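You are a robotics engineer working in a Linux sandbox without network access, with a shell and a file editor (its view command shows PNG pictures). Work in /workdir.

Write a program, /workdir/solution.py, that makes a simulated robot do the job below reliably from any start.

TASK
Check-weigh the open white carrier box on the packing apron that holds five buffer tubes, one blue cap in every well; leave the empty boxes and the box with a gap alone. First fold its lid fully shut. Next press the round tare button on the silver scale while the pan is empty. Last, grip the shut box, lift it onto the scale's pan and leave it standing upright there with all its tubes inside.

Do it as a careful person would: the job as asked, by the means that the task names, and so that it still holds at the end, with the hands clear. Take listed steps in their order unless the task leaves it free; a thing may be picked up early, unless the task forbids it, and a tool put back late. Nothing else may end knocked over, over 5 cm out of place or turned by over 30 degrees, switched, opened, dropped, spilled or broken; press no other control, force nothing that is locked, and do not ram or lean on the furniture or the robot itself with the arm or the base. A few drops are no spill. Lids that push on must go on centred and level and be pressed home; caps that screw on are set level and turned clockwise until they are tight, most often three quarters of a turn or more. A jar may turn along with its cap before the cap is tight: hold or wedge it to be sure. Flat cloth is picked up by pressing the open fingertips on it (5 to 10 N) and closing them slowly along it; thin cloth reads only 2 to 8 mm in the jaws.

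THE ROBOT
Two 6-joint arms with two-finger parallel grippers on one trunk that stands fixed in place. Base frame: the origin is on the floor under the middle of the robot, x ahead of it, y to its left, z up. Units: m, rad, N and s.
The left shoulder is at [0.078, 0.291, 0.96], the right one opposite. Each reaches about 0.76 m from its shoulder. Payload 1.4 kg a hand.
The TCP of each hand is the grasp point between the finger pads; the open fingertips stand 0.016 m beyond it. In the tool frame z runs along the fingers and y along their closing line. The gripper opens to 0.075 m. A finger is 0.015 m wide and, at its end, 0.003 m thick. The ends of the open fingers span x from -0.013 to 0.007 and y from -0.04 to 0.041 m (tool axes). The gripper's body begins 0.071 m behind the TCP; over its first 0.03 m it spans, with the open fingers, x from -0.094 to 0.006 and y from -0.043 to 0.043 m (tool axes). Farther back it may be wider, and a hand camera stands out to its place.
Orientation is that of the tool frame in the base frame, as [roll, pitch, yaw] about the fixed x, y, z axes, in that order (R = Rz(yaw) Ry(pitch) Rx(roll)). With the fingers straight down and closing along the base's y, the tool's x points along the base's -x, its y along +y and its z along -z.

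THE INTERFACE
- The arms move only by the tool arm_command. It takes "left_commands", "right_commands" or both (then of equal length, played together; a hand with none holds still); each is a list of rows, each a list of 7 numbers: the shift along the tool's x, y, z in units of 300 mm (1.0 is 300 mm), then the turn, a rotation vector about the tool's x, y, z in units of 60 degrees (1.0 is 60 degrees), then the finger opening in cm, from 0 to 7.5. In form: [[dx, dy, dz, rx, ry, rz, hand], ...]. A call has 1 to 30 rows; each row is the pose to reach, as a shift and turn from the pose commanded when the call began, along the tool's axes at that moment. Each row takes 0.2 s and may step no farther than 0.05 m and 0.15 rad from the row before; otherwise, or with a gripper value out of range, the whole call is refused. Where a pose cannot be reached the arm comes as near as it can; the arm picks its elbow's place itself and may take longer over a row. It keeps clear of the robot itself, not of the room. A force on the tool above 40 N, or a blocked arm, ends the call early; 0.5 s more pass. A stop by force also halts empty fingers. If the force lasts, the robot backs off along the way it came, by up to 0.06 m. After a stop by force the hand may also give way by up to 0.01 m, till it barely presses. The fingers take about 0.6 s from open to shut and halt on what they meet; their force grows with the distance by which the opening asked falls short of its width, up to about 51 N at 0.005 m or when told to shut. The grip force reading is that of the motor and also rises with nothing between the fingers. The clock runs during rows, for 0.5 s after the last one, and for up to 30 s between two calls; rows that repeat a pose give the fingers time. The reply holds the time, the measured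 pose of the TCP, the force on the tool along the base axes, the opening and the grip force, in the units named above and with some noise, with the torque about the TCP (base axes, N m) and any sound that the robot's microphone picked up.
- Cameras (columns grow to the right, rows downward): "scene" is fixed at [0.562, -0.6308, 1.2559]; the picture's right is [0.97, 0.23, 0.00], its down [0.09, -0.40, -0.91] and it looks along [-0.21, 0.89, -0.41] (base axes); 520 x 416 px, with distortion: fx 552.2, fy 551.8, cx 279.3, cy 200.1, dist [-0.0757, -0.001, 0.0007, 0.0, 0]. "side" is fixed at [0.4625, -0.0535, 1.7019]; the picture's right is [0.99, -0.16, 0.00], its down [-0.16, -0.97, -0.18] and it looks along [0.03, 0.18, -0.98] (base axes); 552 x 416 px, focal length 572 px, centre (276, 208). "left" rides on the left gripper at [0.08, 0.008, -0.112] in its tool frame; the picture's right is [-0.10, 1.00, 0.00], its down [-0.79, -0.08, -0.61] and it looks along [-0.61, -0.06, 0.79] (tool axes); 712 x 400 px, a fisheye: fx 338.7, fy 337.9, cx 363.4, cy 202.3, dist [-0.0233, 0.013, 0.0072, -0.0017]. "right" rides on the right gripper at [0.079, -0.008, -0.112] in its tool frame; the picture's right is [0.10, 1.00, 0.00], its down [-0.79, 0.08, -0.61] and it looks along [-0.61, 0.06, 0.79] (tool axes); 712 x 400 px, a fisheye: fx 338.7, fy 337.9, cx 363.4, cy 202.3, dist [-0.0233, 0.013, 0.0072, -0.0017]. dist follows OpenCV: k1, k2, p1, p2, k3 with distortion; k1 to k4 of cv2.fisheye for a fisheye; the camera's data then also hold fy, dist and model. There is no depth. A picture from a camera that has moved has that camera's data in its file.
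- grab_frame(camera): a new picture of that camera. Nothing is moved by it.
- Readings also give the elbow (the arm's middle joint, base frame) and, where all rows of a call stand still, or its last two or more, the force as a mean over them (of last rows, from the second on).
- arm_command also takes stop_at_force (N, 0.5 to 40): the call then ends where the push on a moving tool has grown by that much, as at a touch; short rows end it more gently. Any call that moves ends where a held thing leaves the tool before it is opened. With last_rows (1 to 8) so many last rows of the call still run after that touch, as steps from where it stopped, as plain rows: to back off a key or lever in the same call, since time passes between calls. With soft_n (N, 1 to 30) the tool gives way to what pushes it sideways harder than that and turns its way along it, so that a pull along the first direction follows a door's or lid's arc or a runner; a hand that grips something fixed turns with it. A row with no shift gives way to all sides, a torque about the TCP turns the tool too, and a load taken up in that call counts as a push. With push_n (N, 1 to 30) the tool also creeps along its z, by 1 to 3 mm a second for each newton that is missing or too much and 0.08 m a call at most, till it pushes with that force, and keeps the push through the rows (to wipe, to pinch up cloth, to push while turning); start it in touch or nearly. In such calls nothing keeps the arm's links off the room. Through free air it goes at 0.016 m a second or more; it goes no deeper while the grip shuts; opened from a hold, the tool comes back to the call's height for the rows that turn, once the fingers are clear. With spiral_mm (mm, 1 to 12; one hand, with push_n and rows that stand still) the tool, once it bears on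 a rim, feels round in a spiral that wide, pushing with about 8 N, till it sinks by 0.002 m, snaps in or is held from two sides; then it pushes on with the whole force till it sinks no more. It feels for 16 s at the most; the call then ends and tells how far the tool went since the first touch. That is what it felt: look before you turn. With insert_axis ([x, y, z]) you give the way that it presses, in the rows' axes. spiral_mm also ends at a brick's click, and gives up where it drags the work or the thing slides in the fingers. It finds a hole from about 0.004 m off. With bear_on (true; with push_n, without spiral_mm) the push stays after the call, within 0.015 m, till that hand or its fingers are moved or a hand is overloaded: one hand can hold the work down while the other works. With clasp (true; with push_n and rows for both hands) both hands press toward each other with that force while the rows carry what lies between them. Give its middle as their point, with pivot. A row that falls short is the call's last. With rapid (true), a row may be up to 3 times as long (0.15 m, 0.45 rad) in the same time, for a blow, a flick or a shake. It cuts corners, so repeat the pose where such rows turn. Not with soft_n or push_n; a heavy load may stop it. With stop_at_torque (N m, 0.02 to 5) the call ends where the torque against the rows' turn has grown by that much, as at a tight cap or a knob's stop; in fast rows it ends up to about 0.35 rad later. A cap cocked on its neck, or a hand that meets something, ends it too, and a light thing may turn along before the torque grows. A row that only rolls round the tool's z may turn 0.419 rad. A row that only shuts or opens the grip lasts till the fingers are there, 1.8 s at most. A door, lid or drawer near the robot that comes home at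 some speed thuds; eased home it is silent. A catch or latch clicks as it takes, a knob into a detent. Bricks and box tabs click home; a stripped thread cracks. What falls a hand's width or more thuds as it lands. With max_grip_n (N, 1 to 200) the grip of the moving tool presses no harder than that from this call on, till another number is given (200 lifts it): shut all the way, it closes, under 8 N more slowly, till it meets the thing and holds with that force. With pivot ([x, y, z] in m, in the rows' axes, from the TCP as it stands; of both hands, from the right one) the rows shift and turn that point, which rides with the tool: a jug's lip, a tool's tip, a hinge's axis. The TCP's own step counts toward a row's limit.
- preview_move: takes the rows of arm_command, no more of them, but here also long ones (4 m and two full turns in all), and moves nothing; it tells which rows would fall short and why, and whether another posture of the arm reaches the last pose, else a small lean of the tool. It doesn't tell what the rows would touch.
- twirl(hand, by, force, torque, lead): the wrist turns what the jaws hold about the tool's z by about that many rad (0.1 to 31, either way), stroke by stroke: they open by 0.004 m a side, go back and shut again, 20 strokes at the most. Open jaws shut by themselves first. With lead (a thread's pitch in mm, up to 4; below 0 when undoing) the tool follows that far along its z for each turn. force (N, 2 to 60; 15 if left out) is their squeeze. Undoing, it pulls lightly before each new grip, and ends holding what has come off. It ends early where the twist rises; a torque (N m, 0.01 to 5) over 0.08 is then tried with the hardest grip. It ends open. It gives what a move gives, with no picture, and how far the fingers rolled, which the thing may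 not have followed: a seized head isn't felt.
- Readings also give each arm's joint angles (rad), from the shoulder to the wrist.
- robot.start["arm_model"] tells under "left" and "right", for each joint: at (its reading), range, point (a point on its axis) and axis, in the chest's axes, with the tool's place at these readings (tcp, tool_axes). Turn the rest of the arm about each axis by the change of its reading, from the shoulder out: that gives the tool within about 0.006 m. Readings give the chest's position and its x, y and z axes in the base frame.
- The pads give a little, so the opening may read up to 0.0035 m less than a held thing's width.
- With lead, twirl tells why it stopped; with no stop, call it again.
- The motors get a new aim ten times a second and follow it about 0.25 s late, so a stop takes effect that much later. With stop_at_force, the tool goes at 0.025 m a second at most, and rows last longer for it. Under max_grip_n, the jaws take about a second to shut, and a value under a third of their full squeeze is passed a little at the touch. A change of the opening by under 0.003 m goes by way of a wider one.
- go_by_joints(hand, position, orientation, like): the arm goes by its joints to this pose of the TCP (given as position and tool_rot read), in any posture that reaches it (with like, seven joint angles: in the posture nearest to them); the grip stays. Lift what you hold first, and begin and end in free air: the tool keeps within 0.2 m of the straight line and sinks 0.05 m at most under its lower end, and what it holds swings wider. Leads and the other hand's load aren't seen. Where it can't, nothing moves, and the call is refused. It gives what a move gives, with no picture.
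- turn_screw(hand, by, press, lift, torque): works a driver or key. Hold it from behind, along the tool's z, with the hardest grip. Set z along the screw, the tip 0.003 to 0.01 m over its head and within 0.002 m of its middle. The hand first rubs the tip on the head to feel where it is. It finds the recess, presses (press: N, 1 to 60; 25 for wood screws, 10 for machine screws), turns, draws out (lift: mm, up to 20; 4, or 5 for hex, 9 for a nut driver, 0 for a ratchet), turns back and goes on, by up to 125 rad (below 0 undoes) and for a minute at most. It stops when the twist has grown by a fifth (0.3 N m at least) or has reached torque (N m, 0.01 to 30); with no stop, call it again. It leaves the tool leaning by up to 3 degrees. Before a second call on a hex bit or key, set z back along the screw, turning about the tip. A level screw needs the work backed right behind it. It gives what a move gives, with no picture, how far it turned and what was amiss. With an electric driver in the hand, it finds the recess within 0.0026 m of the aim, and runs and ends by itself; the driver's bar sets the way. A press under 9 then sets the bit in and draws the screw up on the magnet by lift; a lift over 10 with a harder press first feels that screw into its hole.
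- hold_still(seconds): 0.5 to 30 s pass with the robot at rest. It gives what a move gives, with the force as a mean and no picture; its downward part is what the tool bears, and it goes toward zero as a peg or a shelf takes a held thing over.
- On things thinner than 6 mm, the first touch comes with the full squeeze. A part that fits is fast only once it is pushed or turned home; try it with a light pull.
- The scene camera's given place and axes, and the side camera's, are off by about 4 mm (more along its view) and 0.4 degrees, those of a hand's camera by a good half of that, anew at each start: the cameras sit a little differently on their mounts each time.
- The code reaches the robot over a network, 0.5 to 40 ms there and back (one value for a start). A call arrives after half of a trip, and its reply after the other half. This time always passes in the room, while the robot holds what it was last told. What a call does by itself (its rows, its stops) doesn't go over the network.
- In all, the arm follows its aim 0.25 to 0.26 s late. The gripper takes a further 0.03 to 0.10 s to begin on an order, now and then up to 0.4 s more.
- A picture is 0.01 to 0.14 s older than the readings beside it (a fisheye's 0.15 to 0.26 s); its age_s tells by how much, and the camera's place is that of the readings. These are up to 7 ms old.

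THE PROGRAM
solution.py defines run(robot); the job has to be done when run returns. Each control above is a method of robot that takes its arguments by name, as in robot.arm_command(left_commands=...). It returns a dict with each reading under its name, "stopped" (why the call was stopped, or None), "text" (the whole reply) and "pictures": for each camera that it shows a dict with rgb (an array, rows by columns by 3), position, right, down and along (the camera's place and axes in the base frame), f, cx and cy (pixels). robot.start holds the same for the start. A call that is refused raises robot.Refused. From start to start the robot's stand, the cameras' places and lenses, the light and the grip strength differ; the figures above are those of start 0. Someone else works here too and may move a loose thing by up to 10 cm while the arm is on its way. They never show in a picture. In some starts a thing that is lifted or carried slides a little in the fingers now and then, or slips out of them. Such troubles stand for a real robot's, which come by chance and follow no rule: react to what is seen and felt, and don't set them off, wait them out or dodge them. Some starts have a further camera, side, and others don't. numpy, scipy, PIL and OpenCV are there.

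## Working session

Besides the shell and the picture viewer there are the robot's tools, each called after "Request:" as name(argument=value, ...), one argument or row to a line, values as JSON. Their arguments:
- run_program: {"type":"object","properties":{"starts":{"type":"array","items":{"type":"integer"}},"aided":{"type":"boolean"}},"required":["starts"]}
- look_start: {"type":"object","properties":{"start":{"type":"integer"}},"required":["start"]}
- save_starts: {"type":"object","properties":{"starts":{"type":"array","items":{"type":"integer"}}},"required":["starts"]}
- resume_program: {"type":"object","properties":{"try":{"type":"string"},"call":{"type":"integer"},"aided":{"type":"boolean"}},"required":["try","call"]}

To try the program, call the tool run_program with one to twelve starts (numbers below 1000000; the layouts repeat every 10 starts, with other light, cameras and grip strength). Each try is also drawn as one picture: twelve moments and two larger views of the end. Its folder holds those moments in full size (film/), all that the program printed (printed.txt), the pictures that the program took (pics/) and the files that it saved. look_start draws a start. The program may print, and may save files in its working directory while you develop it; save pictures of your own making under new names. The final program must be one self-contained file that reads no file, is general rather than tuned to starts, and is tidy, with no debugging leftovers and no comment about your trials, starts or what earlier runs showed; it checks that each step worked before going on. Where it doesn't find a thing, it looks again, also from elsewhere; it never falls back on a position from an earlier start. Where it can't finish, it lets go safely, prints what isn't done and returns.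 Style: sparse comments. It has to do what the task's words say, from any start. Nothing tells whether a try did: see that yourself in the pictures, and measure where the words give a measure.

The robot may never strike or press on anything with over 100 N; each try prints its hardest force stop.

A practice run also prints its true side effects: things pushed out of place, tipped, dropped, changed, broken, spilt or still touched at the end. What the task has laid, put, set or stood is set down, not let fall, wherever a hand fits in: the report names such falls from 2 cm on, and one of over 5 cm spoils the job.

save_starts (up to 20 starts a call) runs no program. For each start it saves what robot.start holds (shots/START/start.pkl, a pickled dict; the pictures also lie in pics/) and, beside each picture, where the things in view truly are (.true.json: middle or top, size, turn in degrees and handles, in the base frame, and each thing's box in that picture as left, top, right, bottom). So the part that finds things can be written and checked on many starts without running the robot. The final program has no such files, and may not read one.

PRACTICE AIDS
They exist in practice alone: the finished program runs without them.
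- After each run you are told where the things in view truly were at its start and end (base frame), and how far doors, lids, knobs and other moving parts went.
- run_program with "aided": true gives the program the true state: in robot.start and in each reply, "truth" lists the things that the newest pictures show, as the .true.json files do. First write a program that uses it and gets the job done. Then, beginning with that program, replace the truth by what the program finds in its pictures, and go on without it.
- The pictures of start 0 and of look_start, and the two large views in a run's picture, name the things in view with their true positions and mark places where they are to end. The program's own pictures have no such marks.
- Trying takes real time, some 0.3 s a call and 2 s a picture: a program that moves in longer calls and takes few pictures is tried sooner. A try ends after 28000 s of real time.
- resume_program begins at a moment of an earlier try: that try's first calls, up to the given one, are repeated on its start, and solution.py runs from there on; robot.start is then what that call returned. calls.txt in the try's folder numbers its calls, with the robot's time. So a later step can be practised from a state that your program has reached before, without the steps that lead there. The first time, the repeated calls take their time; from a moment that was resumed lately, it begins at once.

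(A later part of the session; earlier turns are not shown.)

View /workdir/dev/m_scene_0.png

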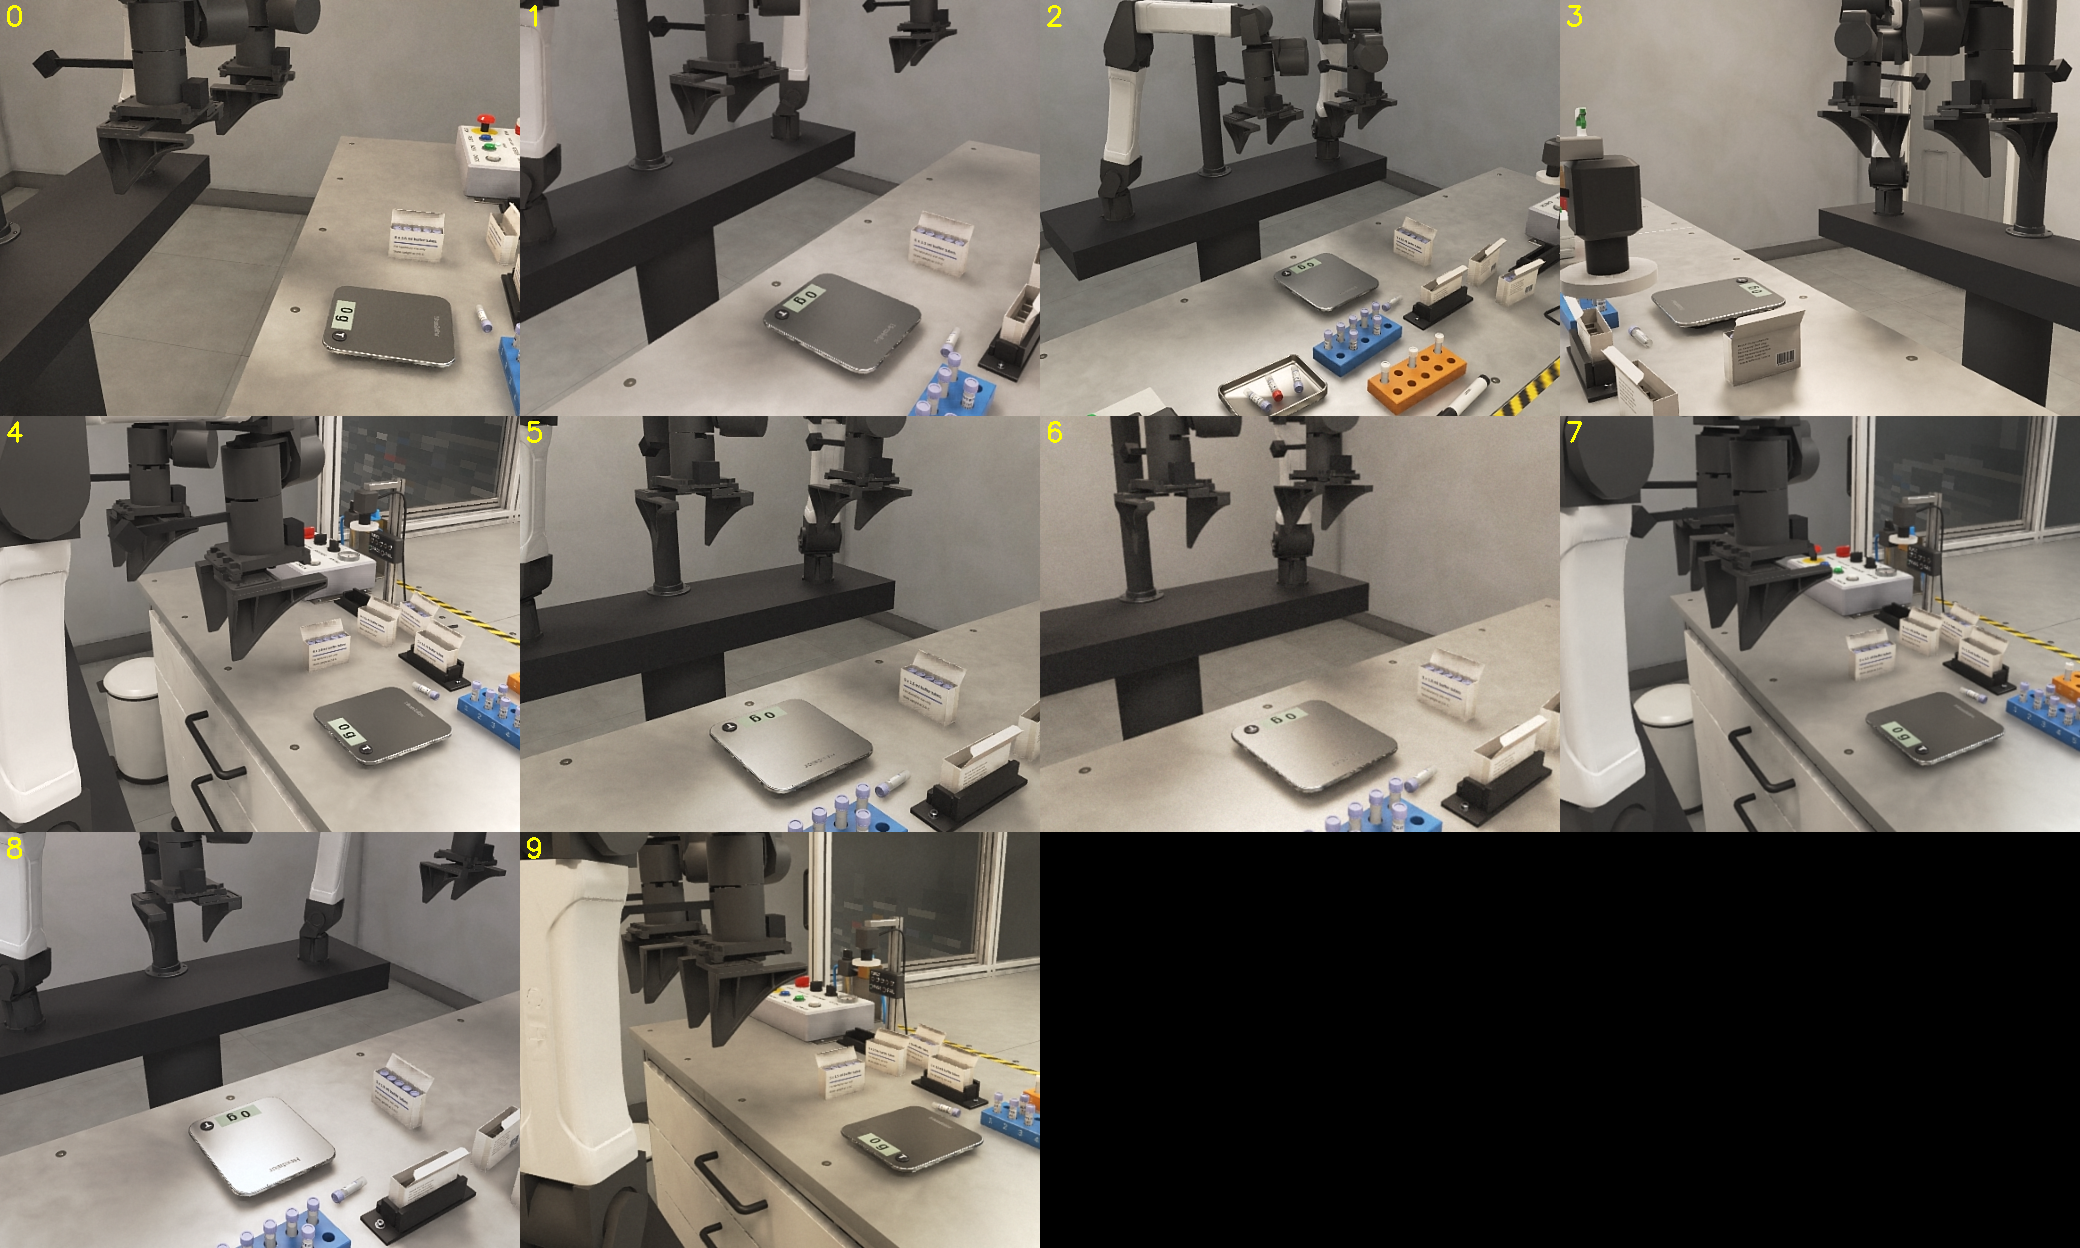

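View /workdir/dev/m_side_0.png

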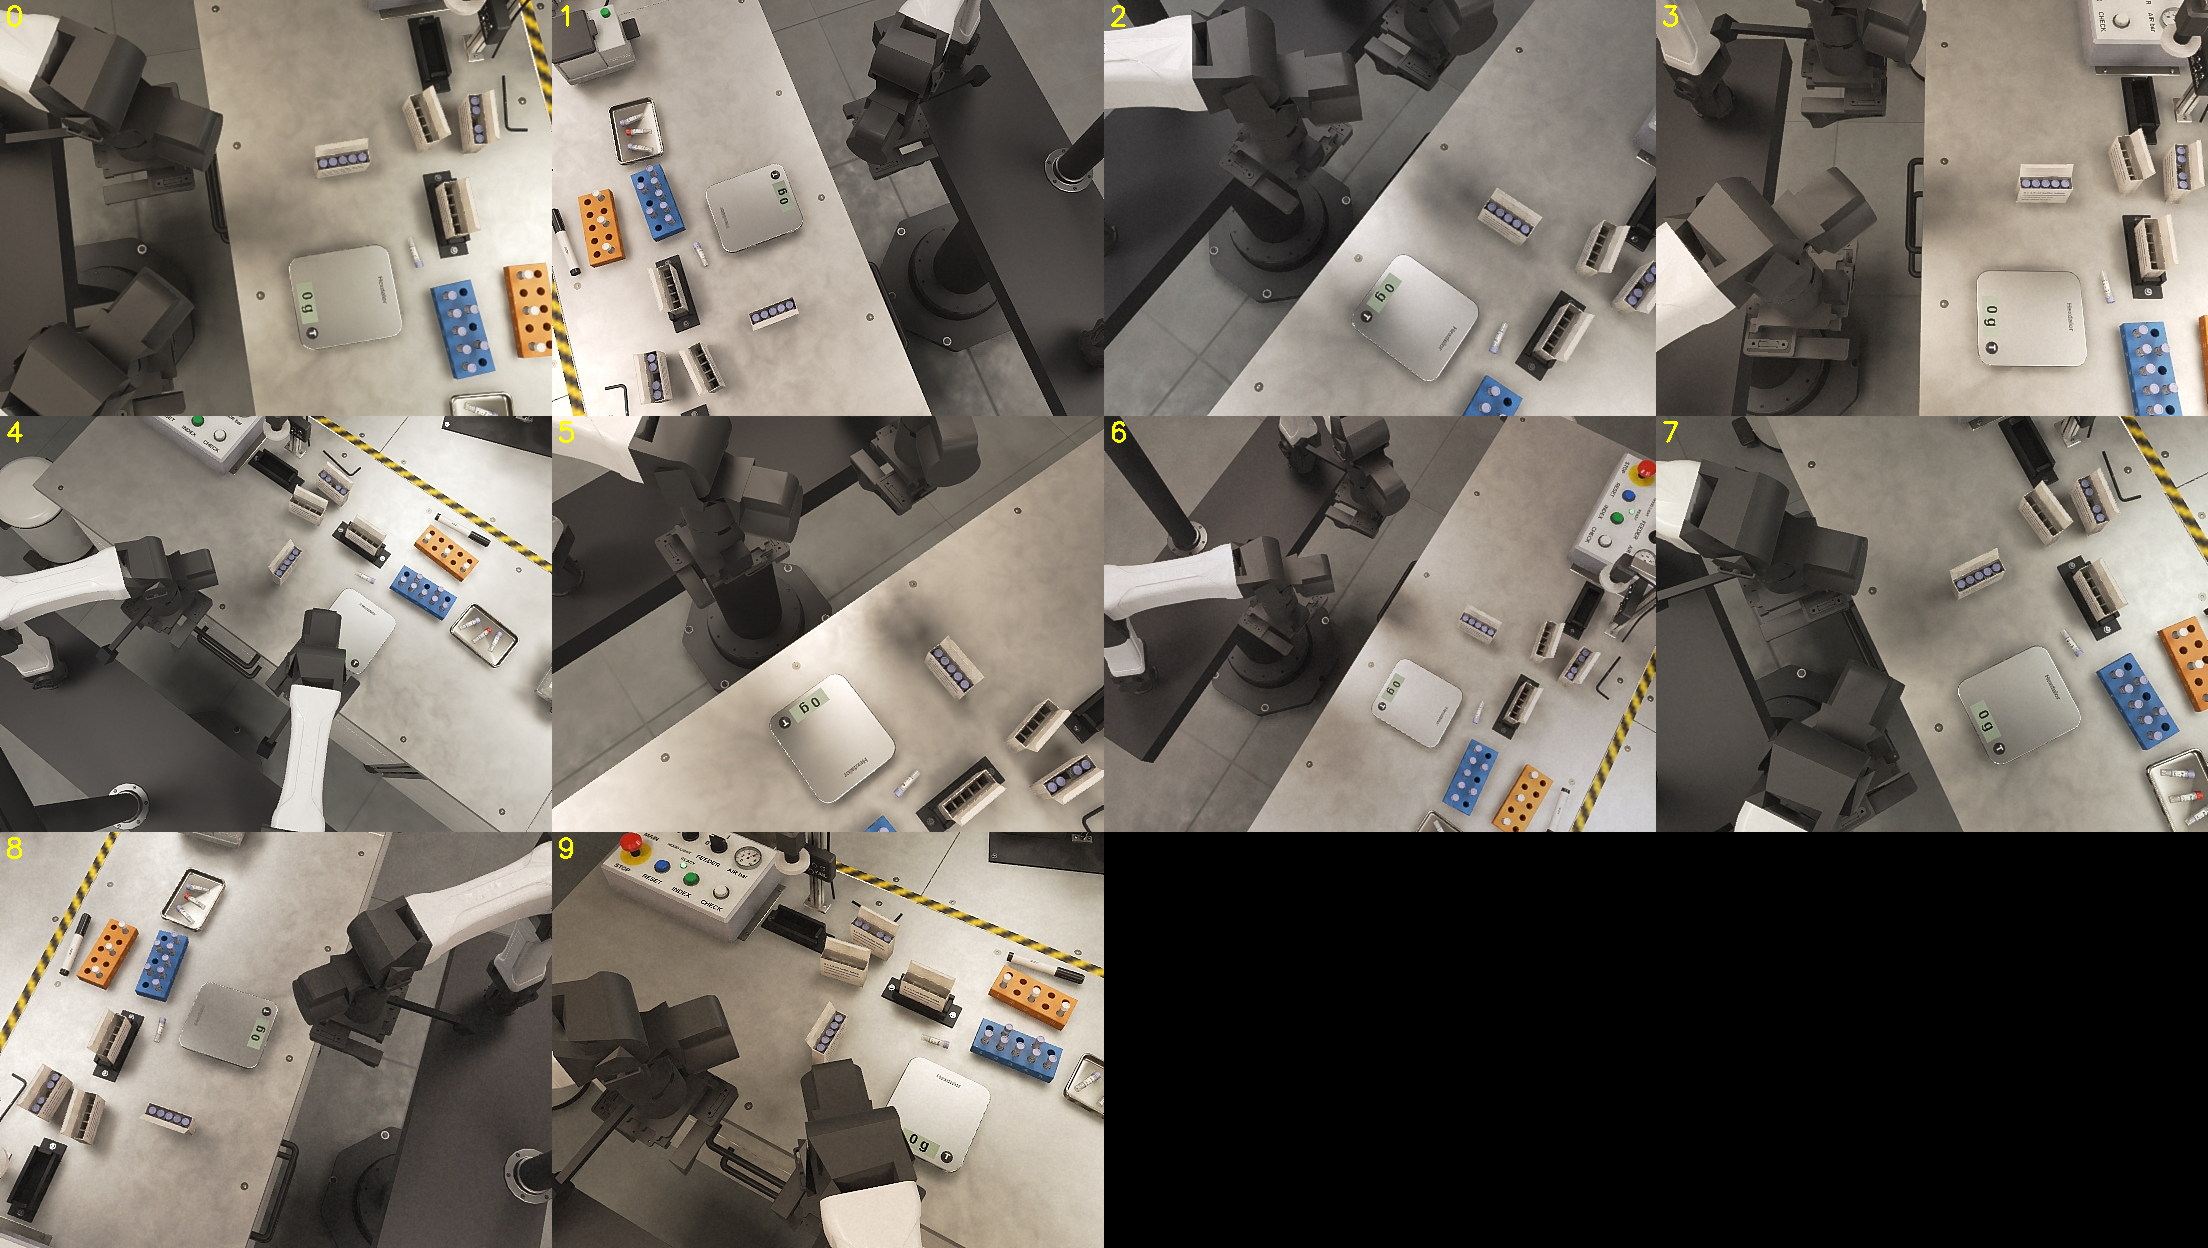

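```bash
cd /workdir; cat > dev/zoom.py <<'E'
import pickle,numpy as np,cv2,json
ims=[]
for i in (0,1,3,5,8,12,13,11,17,18,19,15):
    s=pickle.load(open(f'shots/{i}/start.pkl','rb'))
    t=[t for t in json.load(open(f'shots/{i}/pics/000_scene.true.json'))['things'] if t['name']=='carrier box']
    if not t: continue
    b=t[0]['box']; cx,cy=(b[0]+b[2])/2,(b[1]+b[3])/2-8
    im=cv2.getRectSubPix(s['pictures']['scene']['rgb'][:,:,::-1].copy(),(100,100),(cx,cy))
    im=cv2.resize(im,None,fx=4,fy=4,interpolation=cv2.INTER_CUBIC)
    cv2.putText(im,str(i),(5,25),0,0.9,(0,255,255),2)
    ims.append(im)
ims+= [np.zeros_like(ims[0])]*(12-len(ims))
cv2.imwrite('dev/z.png',np.vstack([np.hstack(ims[r*4:r*4+4]) for r in range(3)]))
E
python3 dev/zoom.py
```

```text
(no output)
```

View /workdir/dev/z.png

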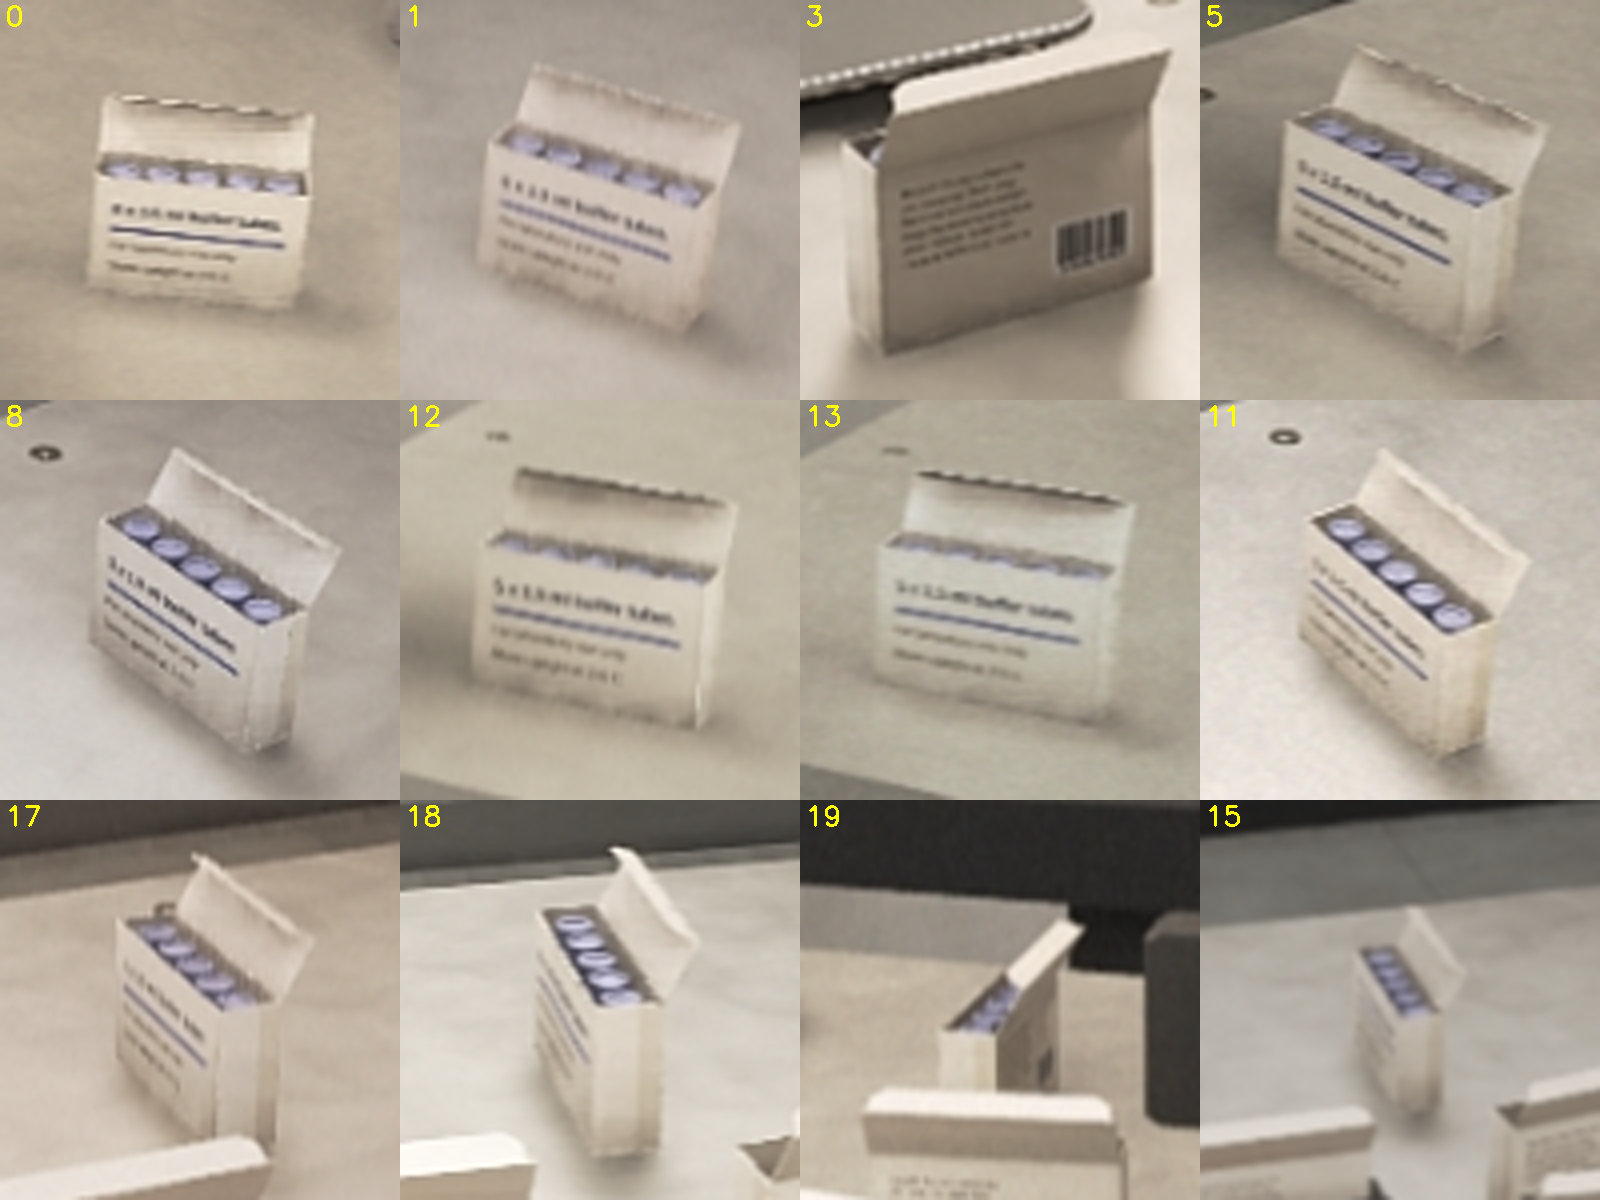

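```bash
cd /workdir
cat > dev/lib0.py <<'E'
import numpy as np, cv2, pickle, time
from scipy.spatial.transform import Rotation as Rot

def rpy(v): return Rot.from_euler('xyz', v).as_matrix()
def rv(v): return Rot.from_rotvec(v).as_matrix()
def tool(yaw, tilt, roll=0.0):
    y, t, r = np.radians([yaw, tilt, roll])
    return rv([0, 0, y]) @ rv([r, 0, 0]) @ rv([0, -t, 0]) @ np.diag([-1., 1, -1])

class Arm:
    def __init__(s, bot, side):
        s.bot, s.side, s.grip = bot, side, 7.5
    @property
    def p(s): return np.array(s.bot.last[s.side + '_position'])
    @property
    def R(s): return rpy(s.bot.last[s.side + '_tool_rot'])
    @property
    def F(s): return np.array(s.bot.last[s.side + '_force'])
    def rows(s, d, w, step=0.03, turn=0.12, hold=0):
        n = max(1, int(np.ceil(max(np.linalg.norm(d) / step, np.linalg.norm(w) / turn))))
        n = min(n, 30 - hold)
        return [[*(d * k / n / 0.3), *(w * k / n / np.radians(60)), s.grip] for k in list(range(1, n + 1)) + [n] * hold]
    def send(s, rows, **kw):
        r = s.bot.robot.arm_command(**{s.side + '_commands': [[float(v) for v in row] for row in rows]}, **kw)
        s.bot.note(r)
        return r
    def go(s, p, R=None, grip=None, step=0.03, hold=0, **kw):
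        if grip is not None: s.grip = grip
        R0 = s.R
        w = np.zeros(3) if R is None else Rot.from_matrix(R0.T @ R).as_rotvec()
        r = s.send(s.rows(R0.T @ (np.array(p) - s.p), w, step, hold=hold), **kw)
        e = 0 if R is None else np.degrees(Rot.from_matrix(s.R @ R.T).as_rotvec())
        print(s.side, 'go', np.round(p, 4), 'err mm', np.round((s.p - p) * 1e3, 1), 'deg', np.round(e, 1), 'F', s.F, r['stopped'], 't', r['t'])
        return r
    def shift(s, d, **kw):
        return s.go(s.p + d, **kw)

class Bot:
    def __init__(s, robot):
        s.robot, s.last, s.log = robot, dict(robot.start), [robot.start]
        s.left, s.right = Arm(s, 'left'), Arm(s, 'right')
    def note(s, r):
        s.last.update(r); s.log.append(r)
    def grab(s, cam):
        r = s.robot.grab_frame(camera=cam); s.note(r); return r['pictures'][cam]
    def truth(s, name):
        for r in s.log[::-1]:
            t = r.get('truth')
            if t:
                for x in (t['things'] if isinstance(t, dict) else t):
                    if x['name'] == name: return x
    def save(s):
        pickle.dump(s.log, open('log.pkl', 'wb'))
E
cat > dev/e1.py <<'E'

def run(robot):
    b = Bot(robot); L, Rr = b.left, b.right
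    print(type(robot.start['truth']), str(robot.start['truth'])[:300])
    box = np.array(b.truth('carrier box')['centre']); tare = np.array(b.truth('check scale tare button')['centre'])
    t0 = time.time()
    r = L.go(box + [-0.12, 0, 0.15], tool(0, 5))
    print(r['text']); print(r.keys(), r['pictures'].keys())
    L.go(box + [-0.12, 0, 0.15], tool(0, 5))
    r = robot.grab_frame(camera='left'); b.note(r); print(r['text'], r.keys())
    for off, R in (([-0.06, 0, 0.08], tool(0, 10)), ([-0.04, 0, 0.07], tool(0, 25)), ([-0.07, 0, 0.04], tool(0, 35)), ([-0.03, 0.05, 0.08], tool(-30, 25))):
        L.go(box + off, R); L.go(box + off, R); b.grab('left')
    L.go(box + [-0.03, 0.05, 0.08], grip=0); b.grab('left')
    for off, R in (([-0.08, 0, 0.15], tool(0, 0)), ([-0.01, 0, 0.06], tool(20, 10))):
        Rr.go(tare + off, R); Rr.go(tare + off, R); b.grab('right')
    Rr.shift([0, 0, 0], grip=0); b.grab('right'); b.grab('scene'); b.grab('side')
    print('real', time.time() - t0)
    b.save()
E
cat dev/lib0.py dev/e1.py > solution.py
```

```text
(no output)
```

Request:
run_program(
  starts=[0],
  aided=true,
)

```text
start 0: the program ran to its end; ended at 18 s after 27 calls; force stops 0; side effects: none; picture: runs/002_start0/film.png
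truly, at the start (base frame, m): box lid middle [0.6, 0.167, 0.883], turned to 120.0 degrees (shut 0.0, open 115.0); check scale tare button middle [0.512, -0.095, 0.839], slid to -0.0 (shut 0.0, open 0.002); carrier box middle [0.6, 0.15, 0.845], turned 0.0 degrees; check scale pan top [0.588, -0.05, 0.838], turned -90.0 degrees; packed small tube middle [0.57, 0.15, 0.845], turned 0.0 degrees; packed small tube middle [0.585, 0.15, 0.845], turned 37.0 degrees; packed small tube middle [0.6, 0.15, 0.845], turned 74.0 degrees; packed small tube middle [0.615, 0.15, 0.845], turned 111.0 degrees; check scale middle [0.57, -0.05, 0.829], turned -90.0 degrees; packed small tube middle [0.63, 0.15, 0.845], turned 148.0 degrees; top drawer middle [0.542, 0.19, 0.655], slid to 0.0 (shut 0.0, open 0.34)
truly, at the end (base frame, m): box lid middle [0.6, 0.167, 0.883], turned to 120.0 degrees (shut 0.0, open 115.0); check scale tare button middle [0.512, -0.095, 0.839], slid to -0.0 (shut 0.0, open 0.002); carrier box middle [0.6, 0.15, 0.845], turned 0.0 degrees; check scale pan top [0.588, -0.05, 0.838], turned -90.0 degrees; packed small tube middle [0.57, 0.15, 0.845], turned 0.0 degrees; packed small tube middle [0.585, 0.15, 0.845], turned 37.0 degrees; packed small tube middle [0.6, 0.15, 0.845], turned 74.0 degrees; packed small tube middle [0.615, 0.15, 0.845], turned 111.0 degrees; check scale middle [0.57, -0.05, 0.829], turned -90.0 degrees; packed small tube middle [0.63, 0.15, 0.845], turned 148.0 degrees; carrier box middle [0.735, 0.195, 0.845], turned -82.0 degrees; box lid middle [0.752, 0.197, 0.883], turned to 120.0 degrees (shut 0.0, open 115.0); loose small tube middle [0.69, -0.002, 0.826], turned 1.0 degrees; racked small tube middle [0.719, -0.074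, 0.846], turned -147.0 degrees; racked small tube middle [0.721, -0.1, 0.846], turned -124.0 degrees; racked small tube middle [0.722, -0.126, 0.846], turned -101.0 degrees
truly, parts that move: box lid turns from 0 (shut) to 115 (open) degrees: 120 at the start, 120 to 120 on the way, 120 at the end; check scale tare button slides from 0 (shut) to 2 (open) mm: -0 at the start, -0 to -0 on the way, -0 at the end; top drawer slides from 0 (shut) to 340 (open) mm: 0 at the start, 0 to 0 on the way, 0 at the end; box lid turns from 0 (shut) to 115 (open) degrees: 120 at the start, 120 to 120 on the way, 120 at the end; box lid turns from 0 (shut) to 115 (open) degrees: 120 at the start, 120 to 120 on the way, 120 at the end; box lid turns from 0 (shut) to 115 (open) degrees: 120 at the start, 120 to 120 on the way, 120 at the end
4, 0.03, 0.02]
right_opening: 0.0749
right_finger_force: 0.0
right_joint angles: [0.733, 0.236, 0.0, 1.374, 1.529, 1.564, 0.73]
right_elbow: [0.1212, -0.2459, 1.2172]
left joints allow a turn about the tool's z of: [2.443, -1.745]
chest position: [0.0001, -0.0001, 0.9601]
chest axes: [[1.0, 0.0, 0.0], [0.0, 1.0, 0.0], [0.0, 0.0, 1.0]]
dict_keys(['stopped', 'text', 't', 'left_position', 'left_tool_rot', 'left_force', 'left_wrist_torque', 'left_opening', 'left_finger_force', 'left_joint angles', 'left_elbow', 'left hand out of reach, approached as far as the arm can', 'right_position', 'right_tool_rot', 'right_force', 'right_wrist_torque', 'right_opening', 'right_finger_force', 'right_joint angles', 'right_elbow', "left joints allow a turn about the tool's z of", 'chest position', 'chest axes', 'truth', 'pictures']) dict_keys([])
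left go [0.48  0.15  0.995] err mm [-69.1  -2.2  11.2] deg [-0.8  0.2  0. ] F [-10.    2.9  -5.9] None t 2.3
taken dict_keys(['stopped', 'text', 'taken', 'truth', 'pictures'])
left go [0.54  0.15  0.925] err mm [  5.3 -10.6  16.5] deg [-2.6 -6.6 -0.3] F [-11.9   3.   -6.1] None t 4.0
left go [0.54  0.15  0.925] err mm [ 0.5 -8.1  4.1] deg [-1.8 -4.4 -0.3] F [-12.2   3.4  -5.4] None t 4.8
left go [0.56  0.15  0.915] err mm [-32.2  12.2 -11.5] deg [2.8 8.6 0.3] F [13.1 -4.5  1. ] None t 5.8
left go [0.56  0.15  0.915] err mm [2.4 0.5 8.1] deg [-0.2 -1.3  0. ] F [ 4.9 -0.8  1.2] None t 6.7
left go [0.53  0.15  0.885] err mm [ 1.6 -0.2 -1. ] deg [-0.   0.5 -0.4] F [ 7.3 -2.1  0.7] None t 7.6
left go [0.53  0.15  0.885] err mm [-2.3  1.2 -0.6] deg [ 0.1  0.1 -0.2] F [ 4.5 -1.1 -0.3] None t 8.3
left go [0.57  0.2   0.925] err mm [-0.6 -0.9 10.5] deg [ 0.2 -1.8  0.8] F [-13.    1.5  -4.1] None t 9.9
left go [0.57  0.2   0.925] err mm [-0.3 -0.1 -1.4] deg [-0.1  0.2  0. ] F [-4.7  1.2 -0.8] None t 10.6
left go [0.57  0.2   0.925] err mm [ 0.1 -0.2  0.6] deg 0 F [-5.2  0.4 -1.1] None t 11.8
right go [ 0.432 -0.095  0.989] err mm [-98.2  10.5  21.3] deg [ 0.7 -0.4 -0. ] F [-1.6  0.3 -1.2] None t 13.0
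right go [ 0.432 -0.095  0.989] err mm [-83.5   6.6  15.5] deg [ 0.6 -0.3 -0.1] F [-5.3 -2.8 -2.9] None t 13.7
right go [ 0.502 -0.095  0.899] err mm [2.  2.9 3.4] deg [ 0.2 -0.8  0.2] F [-12.7  -4.9  -3.2] None t 15.6
right go [ 0.502 -0.095  0.899] err mm [ 1.2 -0.5 -1.6] deg [-0.1  0.2  0. ] F [-10.7  -3.5  -2.1] None t 16.3
right go [ 0.5032 -0.0955  0.8974] err mm [ 0.4 -0.4  0.9] deg 0 F [-7.5 -3.  -1.9] None t 17.5
real 22.496597290039062
```

```bash
cd /workdir; ls -R runs/002_start0 | head -70; head -c 2500 runs/002_start0/printed.txt; cat runs/002_start0/calls.txt | head; cat > dev/sheet.py <<'E'
import sys,glob,cv2,numpy as np,os
# sheet.py out cols scale files...
out,cols,sc=sys.argv[1],int(sys.argv[2]),float(sys.argv[3])
ims=[]
for f in sys.argv[4:]:
    im=cv2.imread(f); im=cv2.resize(im,None,fx=sc,fy=sc,interpolation=cv2.INTER_AREA if sc<1 else cv2.INTER_CUBIC)
    cv2.putText(im,'/'.join(f.split('/')[-3::2])[-34:],(5,16),0,0.5,(0,255,255),1); ims.append(im)
H=max(i.shape[0] for i in ims);W=max(i.shape[1] for i in ims)
rows=(len(ims)+cols-1)//cols
S=np.zeros((rows*H,cols*W,3),np.uint8)
for k,im in enumerate(ims): S[k//cols*H:k//cols*H+im.shape[0],k%cols*W:k%cols*W+im.shape[1]]=im
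cv2.imwrite(out,S)
E
python3 dev/sheet.py dev/s.png 2 1 $(ls runs/002_start0/pics/*left.png runs/002_start0/pics/*right.png | grep -v 000_)
```

```text
runs/002_start0:
calls.txt
film
film.png
log.pkl
pics
printed.txt
solution.py

runs/002_start0/film:
00_0s.png
01_0s.png
02_6s.png
03_6s.png
04_12s.png
05_12s.png
06_17s.png
07_17s.png
08_18s.png
09_18s.png
10_18s.png
11_18s.png

runs/002_start0/pics:
000_left.json
000_left.png
000_right.json
000_right.png
000_scene.json
000_scene.png
000_side.json
000_side.png
003_left.json
003_left.png
006_left.json
006_left.png
010_left.json
010_left.png
013_left.json
013_left.png
016_left.json
016_left.png
019_left.json
019_left.png
022_right.json
022_right.png
025_right.json
025_right.png
028_right.json
028_right.png
029_scene.json
029_scene.png
030_side.json
030_side.png
<class 'list'> [{'name': 'box lid', 'centre': [0.6, 0.167, 0.883], 'handles': [[0.6, 0.172, 0.89]], 'moves': 'turns', 'axis': [-1.0, 0.0, 0.0], 'pivot': [0.6, 0.161, 0.871], 'now': 120.0, 'shut_open': [0.0, 115.0]}, {'name': 'check scale tare button', 'centre': [0.512, -0.095, 0.839], 'handles': [[0.512, -0.095, 0
left go [0.48  0.15  0.995] err mm [-75.4  -4.7  13.3] deg [-1.   0.5  0. ] F [ 1.4 -0.2 -0.1] None t 1.6
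t: 1.6
left_position: [0.4046, 0.1453, 1.0083]
left_tool_rot: [-3.124, 0.079, -3.14]
left_force: [1.4, -0.2, -0.1]
left_wrist_torque: [-0.08, -0.1, 0.04]
left_opening: 0.0749
left_finger_force: 0.1
left_joint angles: [0.384, 0.538, 0.0, 1.014, 1.51, 1.585, 0.384]
left_elbow: [0.204, 0.242, 1.187]
left hand out of reach, approached as far as the arm can: row 5 (row 5: joint 4 at its end (1 is at the shoulder); short by 0.027 m and 0.0 rad)
right_position: [0.2605, -0.0789, 1.0271]
right_tool_rot: [3.133, -0.002, -3.14]
right_force: [0.6, 0.6, 0.4]
right_wrist_torque: [-0.04, 0.03, 0.02]
right_opening: 0.0749
right_finger_force: 0.0
right_joint angles: [0.733, 0.236, 0.0, 1.374, 1.529, 1.564, 0.73]
right_elbow: [0.1212, -0.2459, 1.2172]
left joints allow a turn about the tool's z of: [2.443, -1.745]
chest position: [0.0001, -0.0001, 0.9601]
chest axes: [[1.0, 0.0, 0.0], [0.0, 1.0, 0.0], [0.0, 0.0, 1.0]]
dict_keys(['stopped', 'text', 't', 'left_position', 'left_tool_rot', 'left_force', 'left_wrist_torque', 'left_opening', 'left_finger_force', 'left_joint angles', 'left_elbow', 'left hand out of reach, approached as far as the arm can', 'right_position', 'right_tool_rot', 'right_force', 'right_wrist_torque', 'right_opening', 'right_finger_force', 'right_joint angles', 'right_elbow', "left joints allow a turn about the tool's z of", 'chest position', 'chest axes', 'truth', 'pictures']) dict_keys([])
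left go [0.48  0.15  0.995] err mm [-69.1  -2.2  11.2] deg [-0.8  0.2  0. ] F [-10.    2.9  -5.9] None t 2.3
taken dict_keys(['stopped', 'text', 'taken', 'truth', 'pictures'])
left go [0.54  0.15  0.925] err mm [  5.3 -10.6  16.5] deg [-2.6 -6.6 -0.3] F [-11.9   3.   -6.1] None t 4.0
left go [0.54  0.15  0.925] err mm [ 0.5 -8.1  4.1] deg [-1.8 -4.4 -0.3] F [-12.2   3.4  -5.4] None t 4.8
left go [0.56  0.15  0.915] err mm [-32.2  12.2 -11.5] deg [2.8 8.6 0.3] F [13.1 -4.5  1. ] None t 5.8
left go [0.56  0.15  0.915] err mm [2.4 0.5 8.1] deg [-0.2 -1.3  0. ] F [ 4.9 -0.8  1.2] None t 6.7
left go [0.53  0.15  0.885] err mm [ 1.6 -0.2 -1. ] deg [-0.   0.51 1.6 s arm_command
2 2.3 s arm_command
3 2.3 s grab_frame
4 4.0 s arm_command
5 4.8 s arm_command
6 4.8 s grab_frame
7 5.8 s arm_command
8 6.7 s arm_command
9 6.7 s grab_frame
10 7.6 s arm_command
```

View /workdir/dev/s.png

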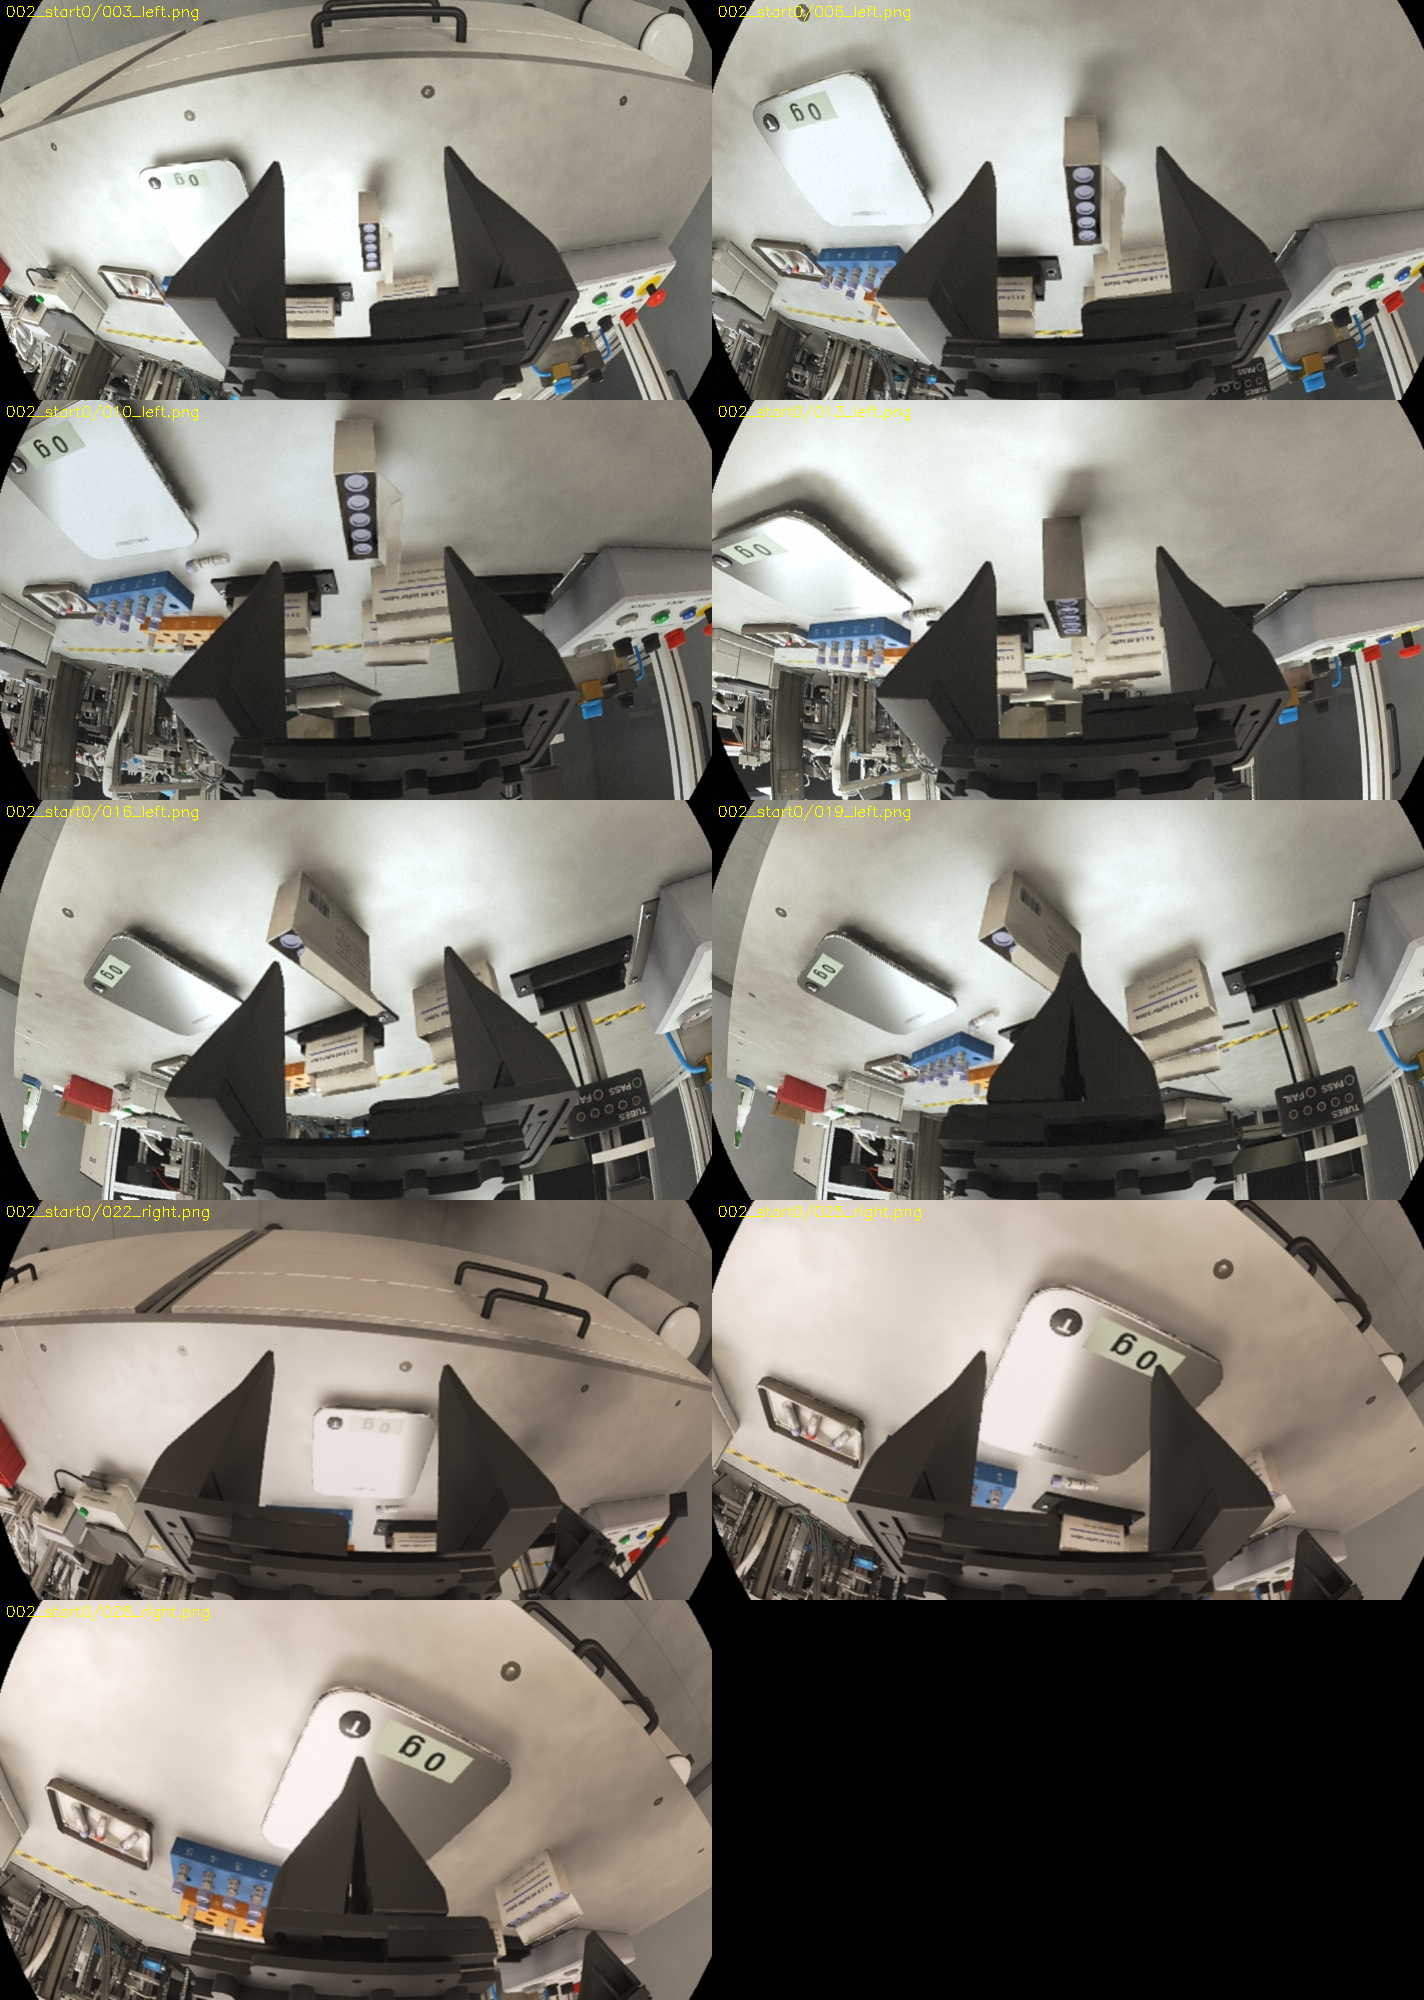

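```bash
cd /workdir; cat > dev/kin.py <<'E'
import numpy as np, pickle, cv2
from scipy.spatial.transform import Rotation as Rot
from scipy.optimize import least_squares
import sys; sys.path.insert(0,'/workdir/dev')
from lib0 import *
S0=pickle.load(open('/workdir/shots/0/start.pkl','rb'))
def fk(side,q,m=None):
    m=m or S0['arm_model'][side]
    R=np.eye(3);t=np.zeros(3)
    for k in range(7):
        if k==2: continue
        Q=rv(np.array(m['axis'][k])*(q[k]-m['at'][k])); c=np.array(m['point'][k])
        t=t+R@(c-Q@c); R=R@Q
    return R@np.array(m['tcp'])+t+[0,0,.96], R@np.array(m['tool_axes']).T
def ik(side,p,R,margin=0.0):
    m=S0['arm_model'][side]; rg=np.array(m['range']); idx=[0,1,3,4,5,6]
    def f(x):
        q=np.zeros(7);q[idx]=x; pp,RR=fk(side,q)
        return np.r_[(pp-p),0.2*Rot.from_matrix(RR@R.T).as_rotvec()]
    r=least_squares(f,np.array([.3,.9,1.,1.,1.57,.3]),bounds=(rg[idx,0]+margin,rg[idx,1]-margin))
    return r.x,np.linalg.norm(r.fun)
def project(c,P,R=None,t=None):
    Rc=np.array([c['right'],c['down'],c['along']]) if R is None else R
    X=(np.atleast_2d(P)-(c['position'] if t is None else t))@Rc.T
    if c.get('model')=='fisheye':
        r=np.hypot(X[:,0],X[:,1]); th=np.arctan2(r,X[:,2]); k=c['dist']
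        d=th*(1+k[0]*th**2+k[1]*th**4+k[2]*th**6+k[3]*th**8)/np.maximum(r,1e-9)
        x,y=X[:,0]*d,X[:,1]*d
    else:
        x,y=X[:,0]/X[:,2],X[:,1]/X[:,2]
        if 'dist' in c:
            k=c['dist']; r2=x*x+y*y; g=1+k[0]*r2+k[1]*r2**2+k[4]*r2**3
            x,y=x*g+2*k[2]*x*y+k[3]*(r2+2*x*x),y*g+k[2]*(r2+2*y*y)+2*k[3]*x*y
    return np.c_[c['cx']+c['f']*x,c['cy']+c.get('fy',c['f'])*y]
if __name__=='__main__':
    np.set_printoptions(precision=2,suppress=True,linewidth=150)
    for side,name,p,yaws in(('left','lid',(.6,.15,.89),(0,)),('left','lid',(.55,.05,.89),(0,)),('left','look',(.56,.15,.94),(0,)),('left','far',(.68,.1,.89),(0,)),('left','pan',(.588,-.05,.88),(0,-30,-50)),('left','pan',(.538,-.15,.88),(0,-30,-50)),('left','tare',(.462,-.195,.86),(-45,)),('right','tare',(.512,-.095,.86),(20,)),('right','box',(.57,.15,.86),(0,40)),('right','box',(.52,.05,.86),(0,40))):
        for yaw in yaws:
            for tilt in range(0,80,5):
                q,e=ik(side,np.array(p),tool(yaw,tilt),0.03)
                if e<5e-4: print(side,name,p,'yaw',yaw,'min tilt',tilt,q); break
            else: print(side,name,p,yaw,'none')
E
python3 dev/kin.py
cat > dev/ov.py <<'E'
from kin import *
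log=pickle.load(open(sys.argv[1],'rb'))
def boxedges(c):
    E=[]
    for z in(.82,.871):
        q=[(c[0]+a*.04,c[1]+b*.011,z) for a,b in((-1,-1),(1,-1),(1,1),(-1,1))]
        E+=[(q[i],q[(i+1)%4]) for i in range(4)]
    for a in(-1,1):
        for b in(-1,1): E.append(((c[0]+a*.04,c[1]+b*.011,.82),(c[0]+a*.04,c[1]+b*.011,.871)))
    return E
ims=[]
for r in log[1:]:
    for n,c in r.get('pictures',{}).items():
        if n not in('left','right'): continue
        im=c['rgb'][:,:,::-1].copy()
        for a,b in boxedges((.6,.15)):
            u=project(c,np.linspace(a,b,8)); cv2.polylines(im,[u.round().astype(np.int32)],False,(0,0,255),1)
        u=project(c,[[.512,-.095,.841]])[0]; cv2.circle(im,tuple(u.round().astype(int)),4,(0,0,255),1)
        ims.append(im[:300,100:600])
ims+=[ims[0]*0]*(-len(ims)%3)
cv2.imwrite('/workdir/dev/s.png',np.vstack([np.hstack(ims[i:i+3]) for i in range(0,len(ims),3)]))
E
cd dev; python3 ov.py ../runs/002_start0/log.pkl
```

```text
left lid (0.6, 0.15, 0.89) yaw 0 min tilt 25 [0.29 1.07 0.57 1.07 1.69 0.26]
left lid (0.55, 0.05, 0.89) yaw 0 min tilt 25 [0.5  1.02 0.68 1.06 1.77 0.46]
left look (0.56, 0.15, 0.94) yaw 0 min tilt 20 [0.3  1.02 0.46 1.33 1.67 0.28]
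left far (0.68, 0.1, 0.89) yaw 0 min tilt 45 [0.36 1.31 0.24 0.84 1.82 0.26]
left pan (0.588, -0.05, 0.88) yaw 0 min tilt 45 [0.67 1.22 0.44 0.81 2.03 0.51]
left pan (0.588, -0.05, 0.88) yaw -30 min tilt 40 [0.59 1.16 0.54 0.74 1.62 0.05]
left pan (0.588, -0.05, 0.88) yaw -50 min tilt 40 [ 0.55  1.25  0.37  0.86  1.36 -0.25]
left pan (0.538, -0.15, 0.88) yaw 0 min tilt 60 [0.9  1.21 0.6  0.51 2.32 0.56]
left pan (0.538, -0.15, 0.88) yaw -30 min tilt 45 [0.79 1.3  0.31 0.76 1.76 0.19]
left pan (0.538, -0.15, 0.88) yaw -50 min tilt 45 [ 0.74  1.22  0.46  0.68  1.48 -0.1 ]
left tare (0.462, -0.195, 0.86) yaw -45 min tilt 40 [0.9  1.2  0.55 0.7  1.65 0.09]
right tare (0.512, -0.095, 0.86) yaw 20 min tilt 10 [0.42 1.03 0.75 1.19 1.58 0.07]
right box (0.57, 0.15, 0.86) yaw 0 min tilt 65 [0.87 1.32 0.54 0.34 2.34 0.47]
right box (0.57, 0.15, 0.86) yaw 40 min tilt 50 [0.73 1.27 0.49 0.5  1.59 0.02]
right box (0.52, 0.05, 0.86) yaw 0 min tilt 30 [0.7  1.16 0.53 1.03 1.9  0.63]
right box (0.52, 0.05, 0.86) yaw 40 min tilt 25 [ 0.65  1.23  0.39  1.09  1.55 -0.05]
```

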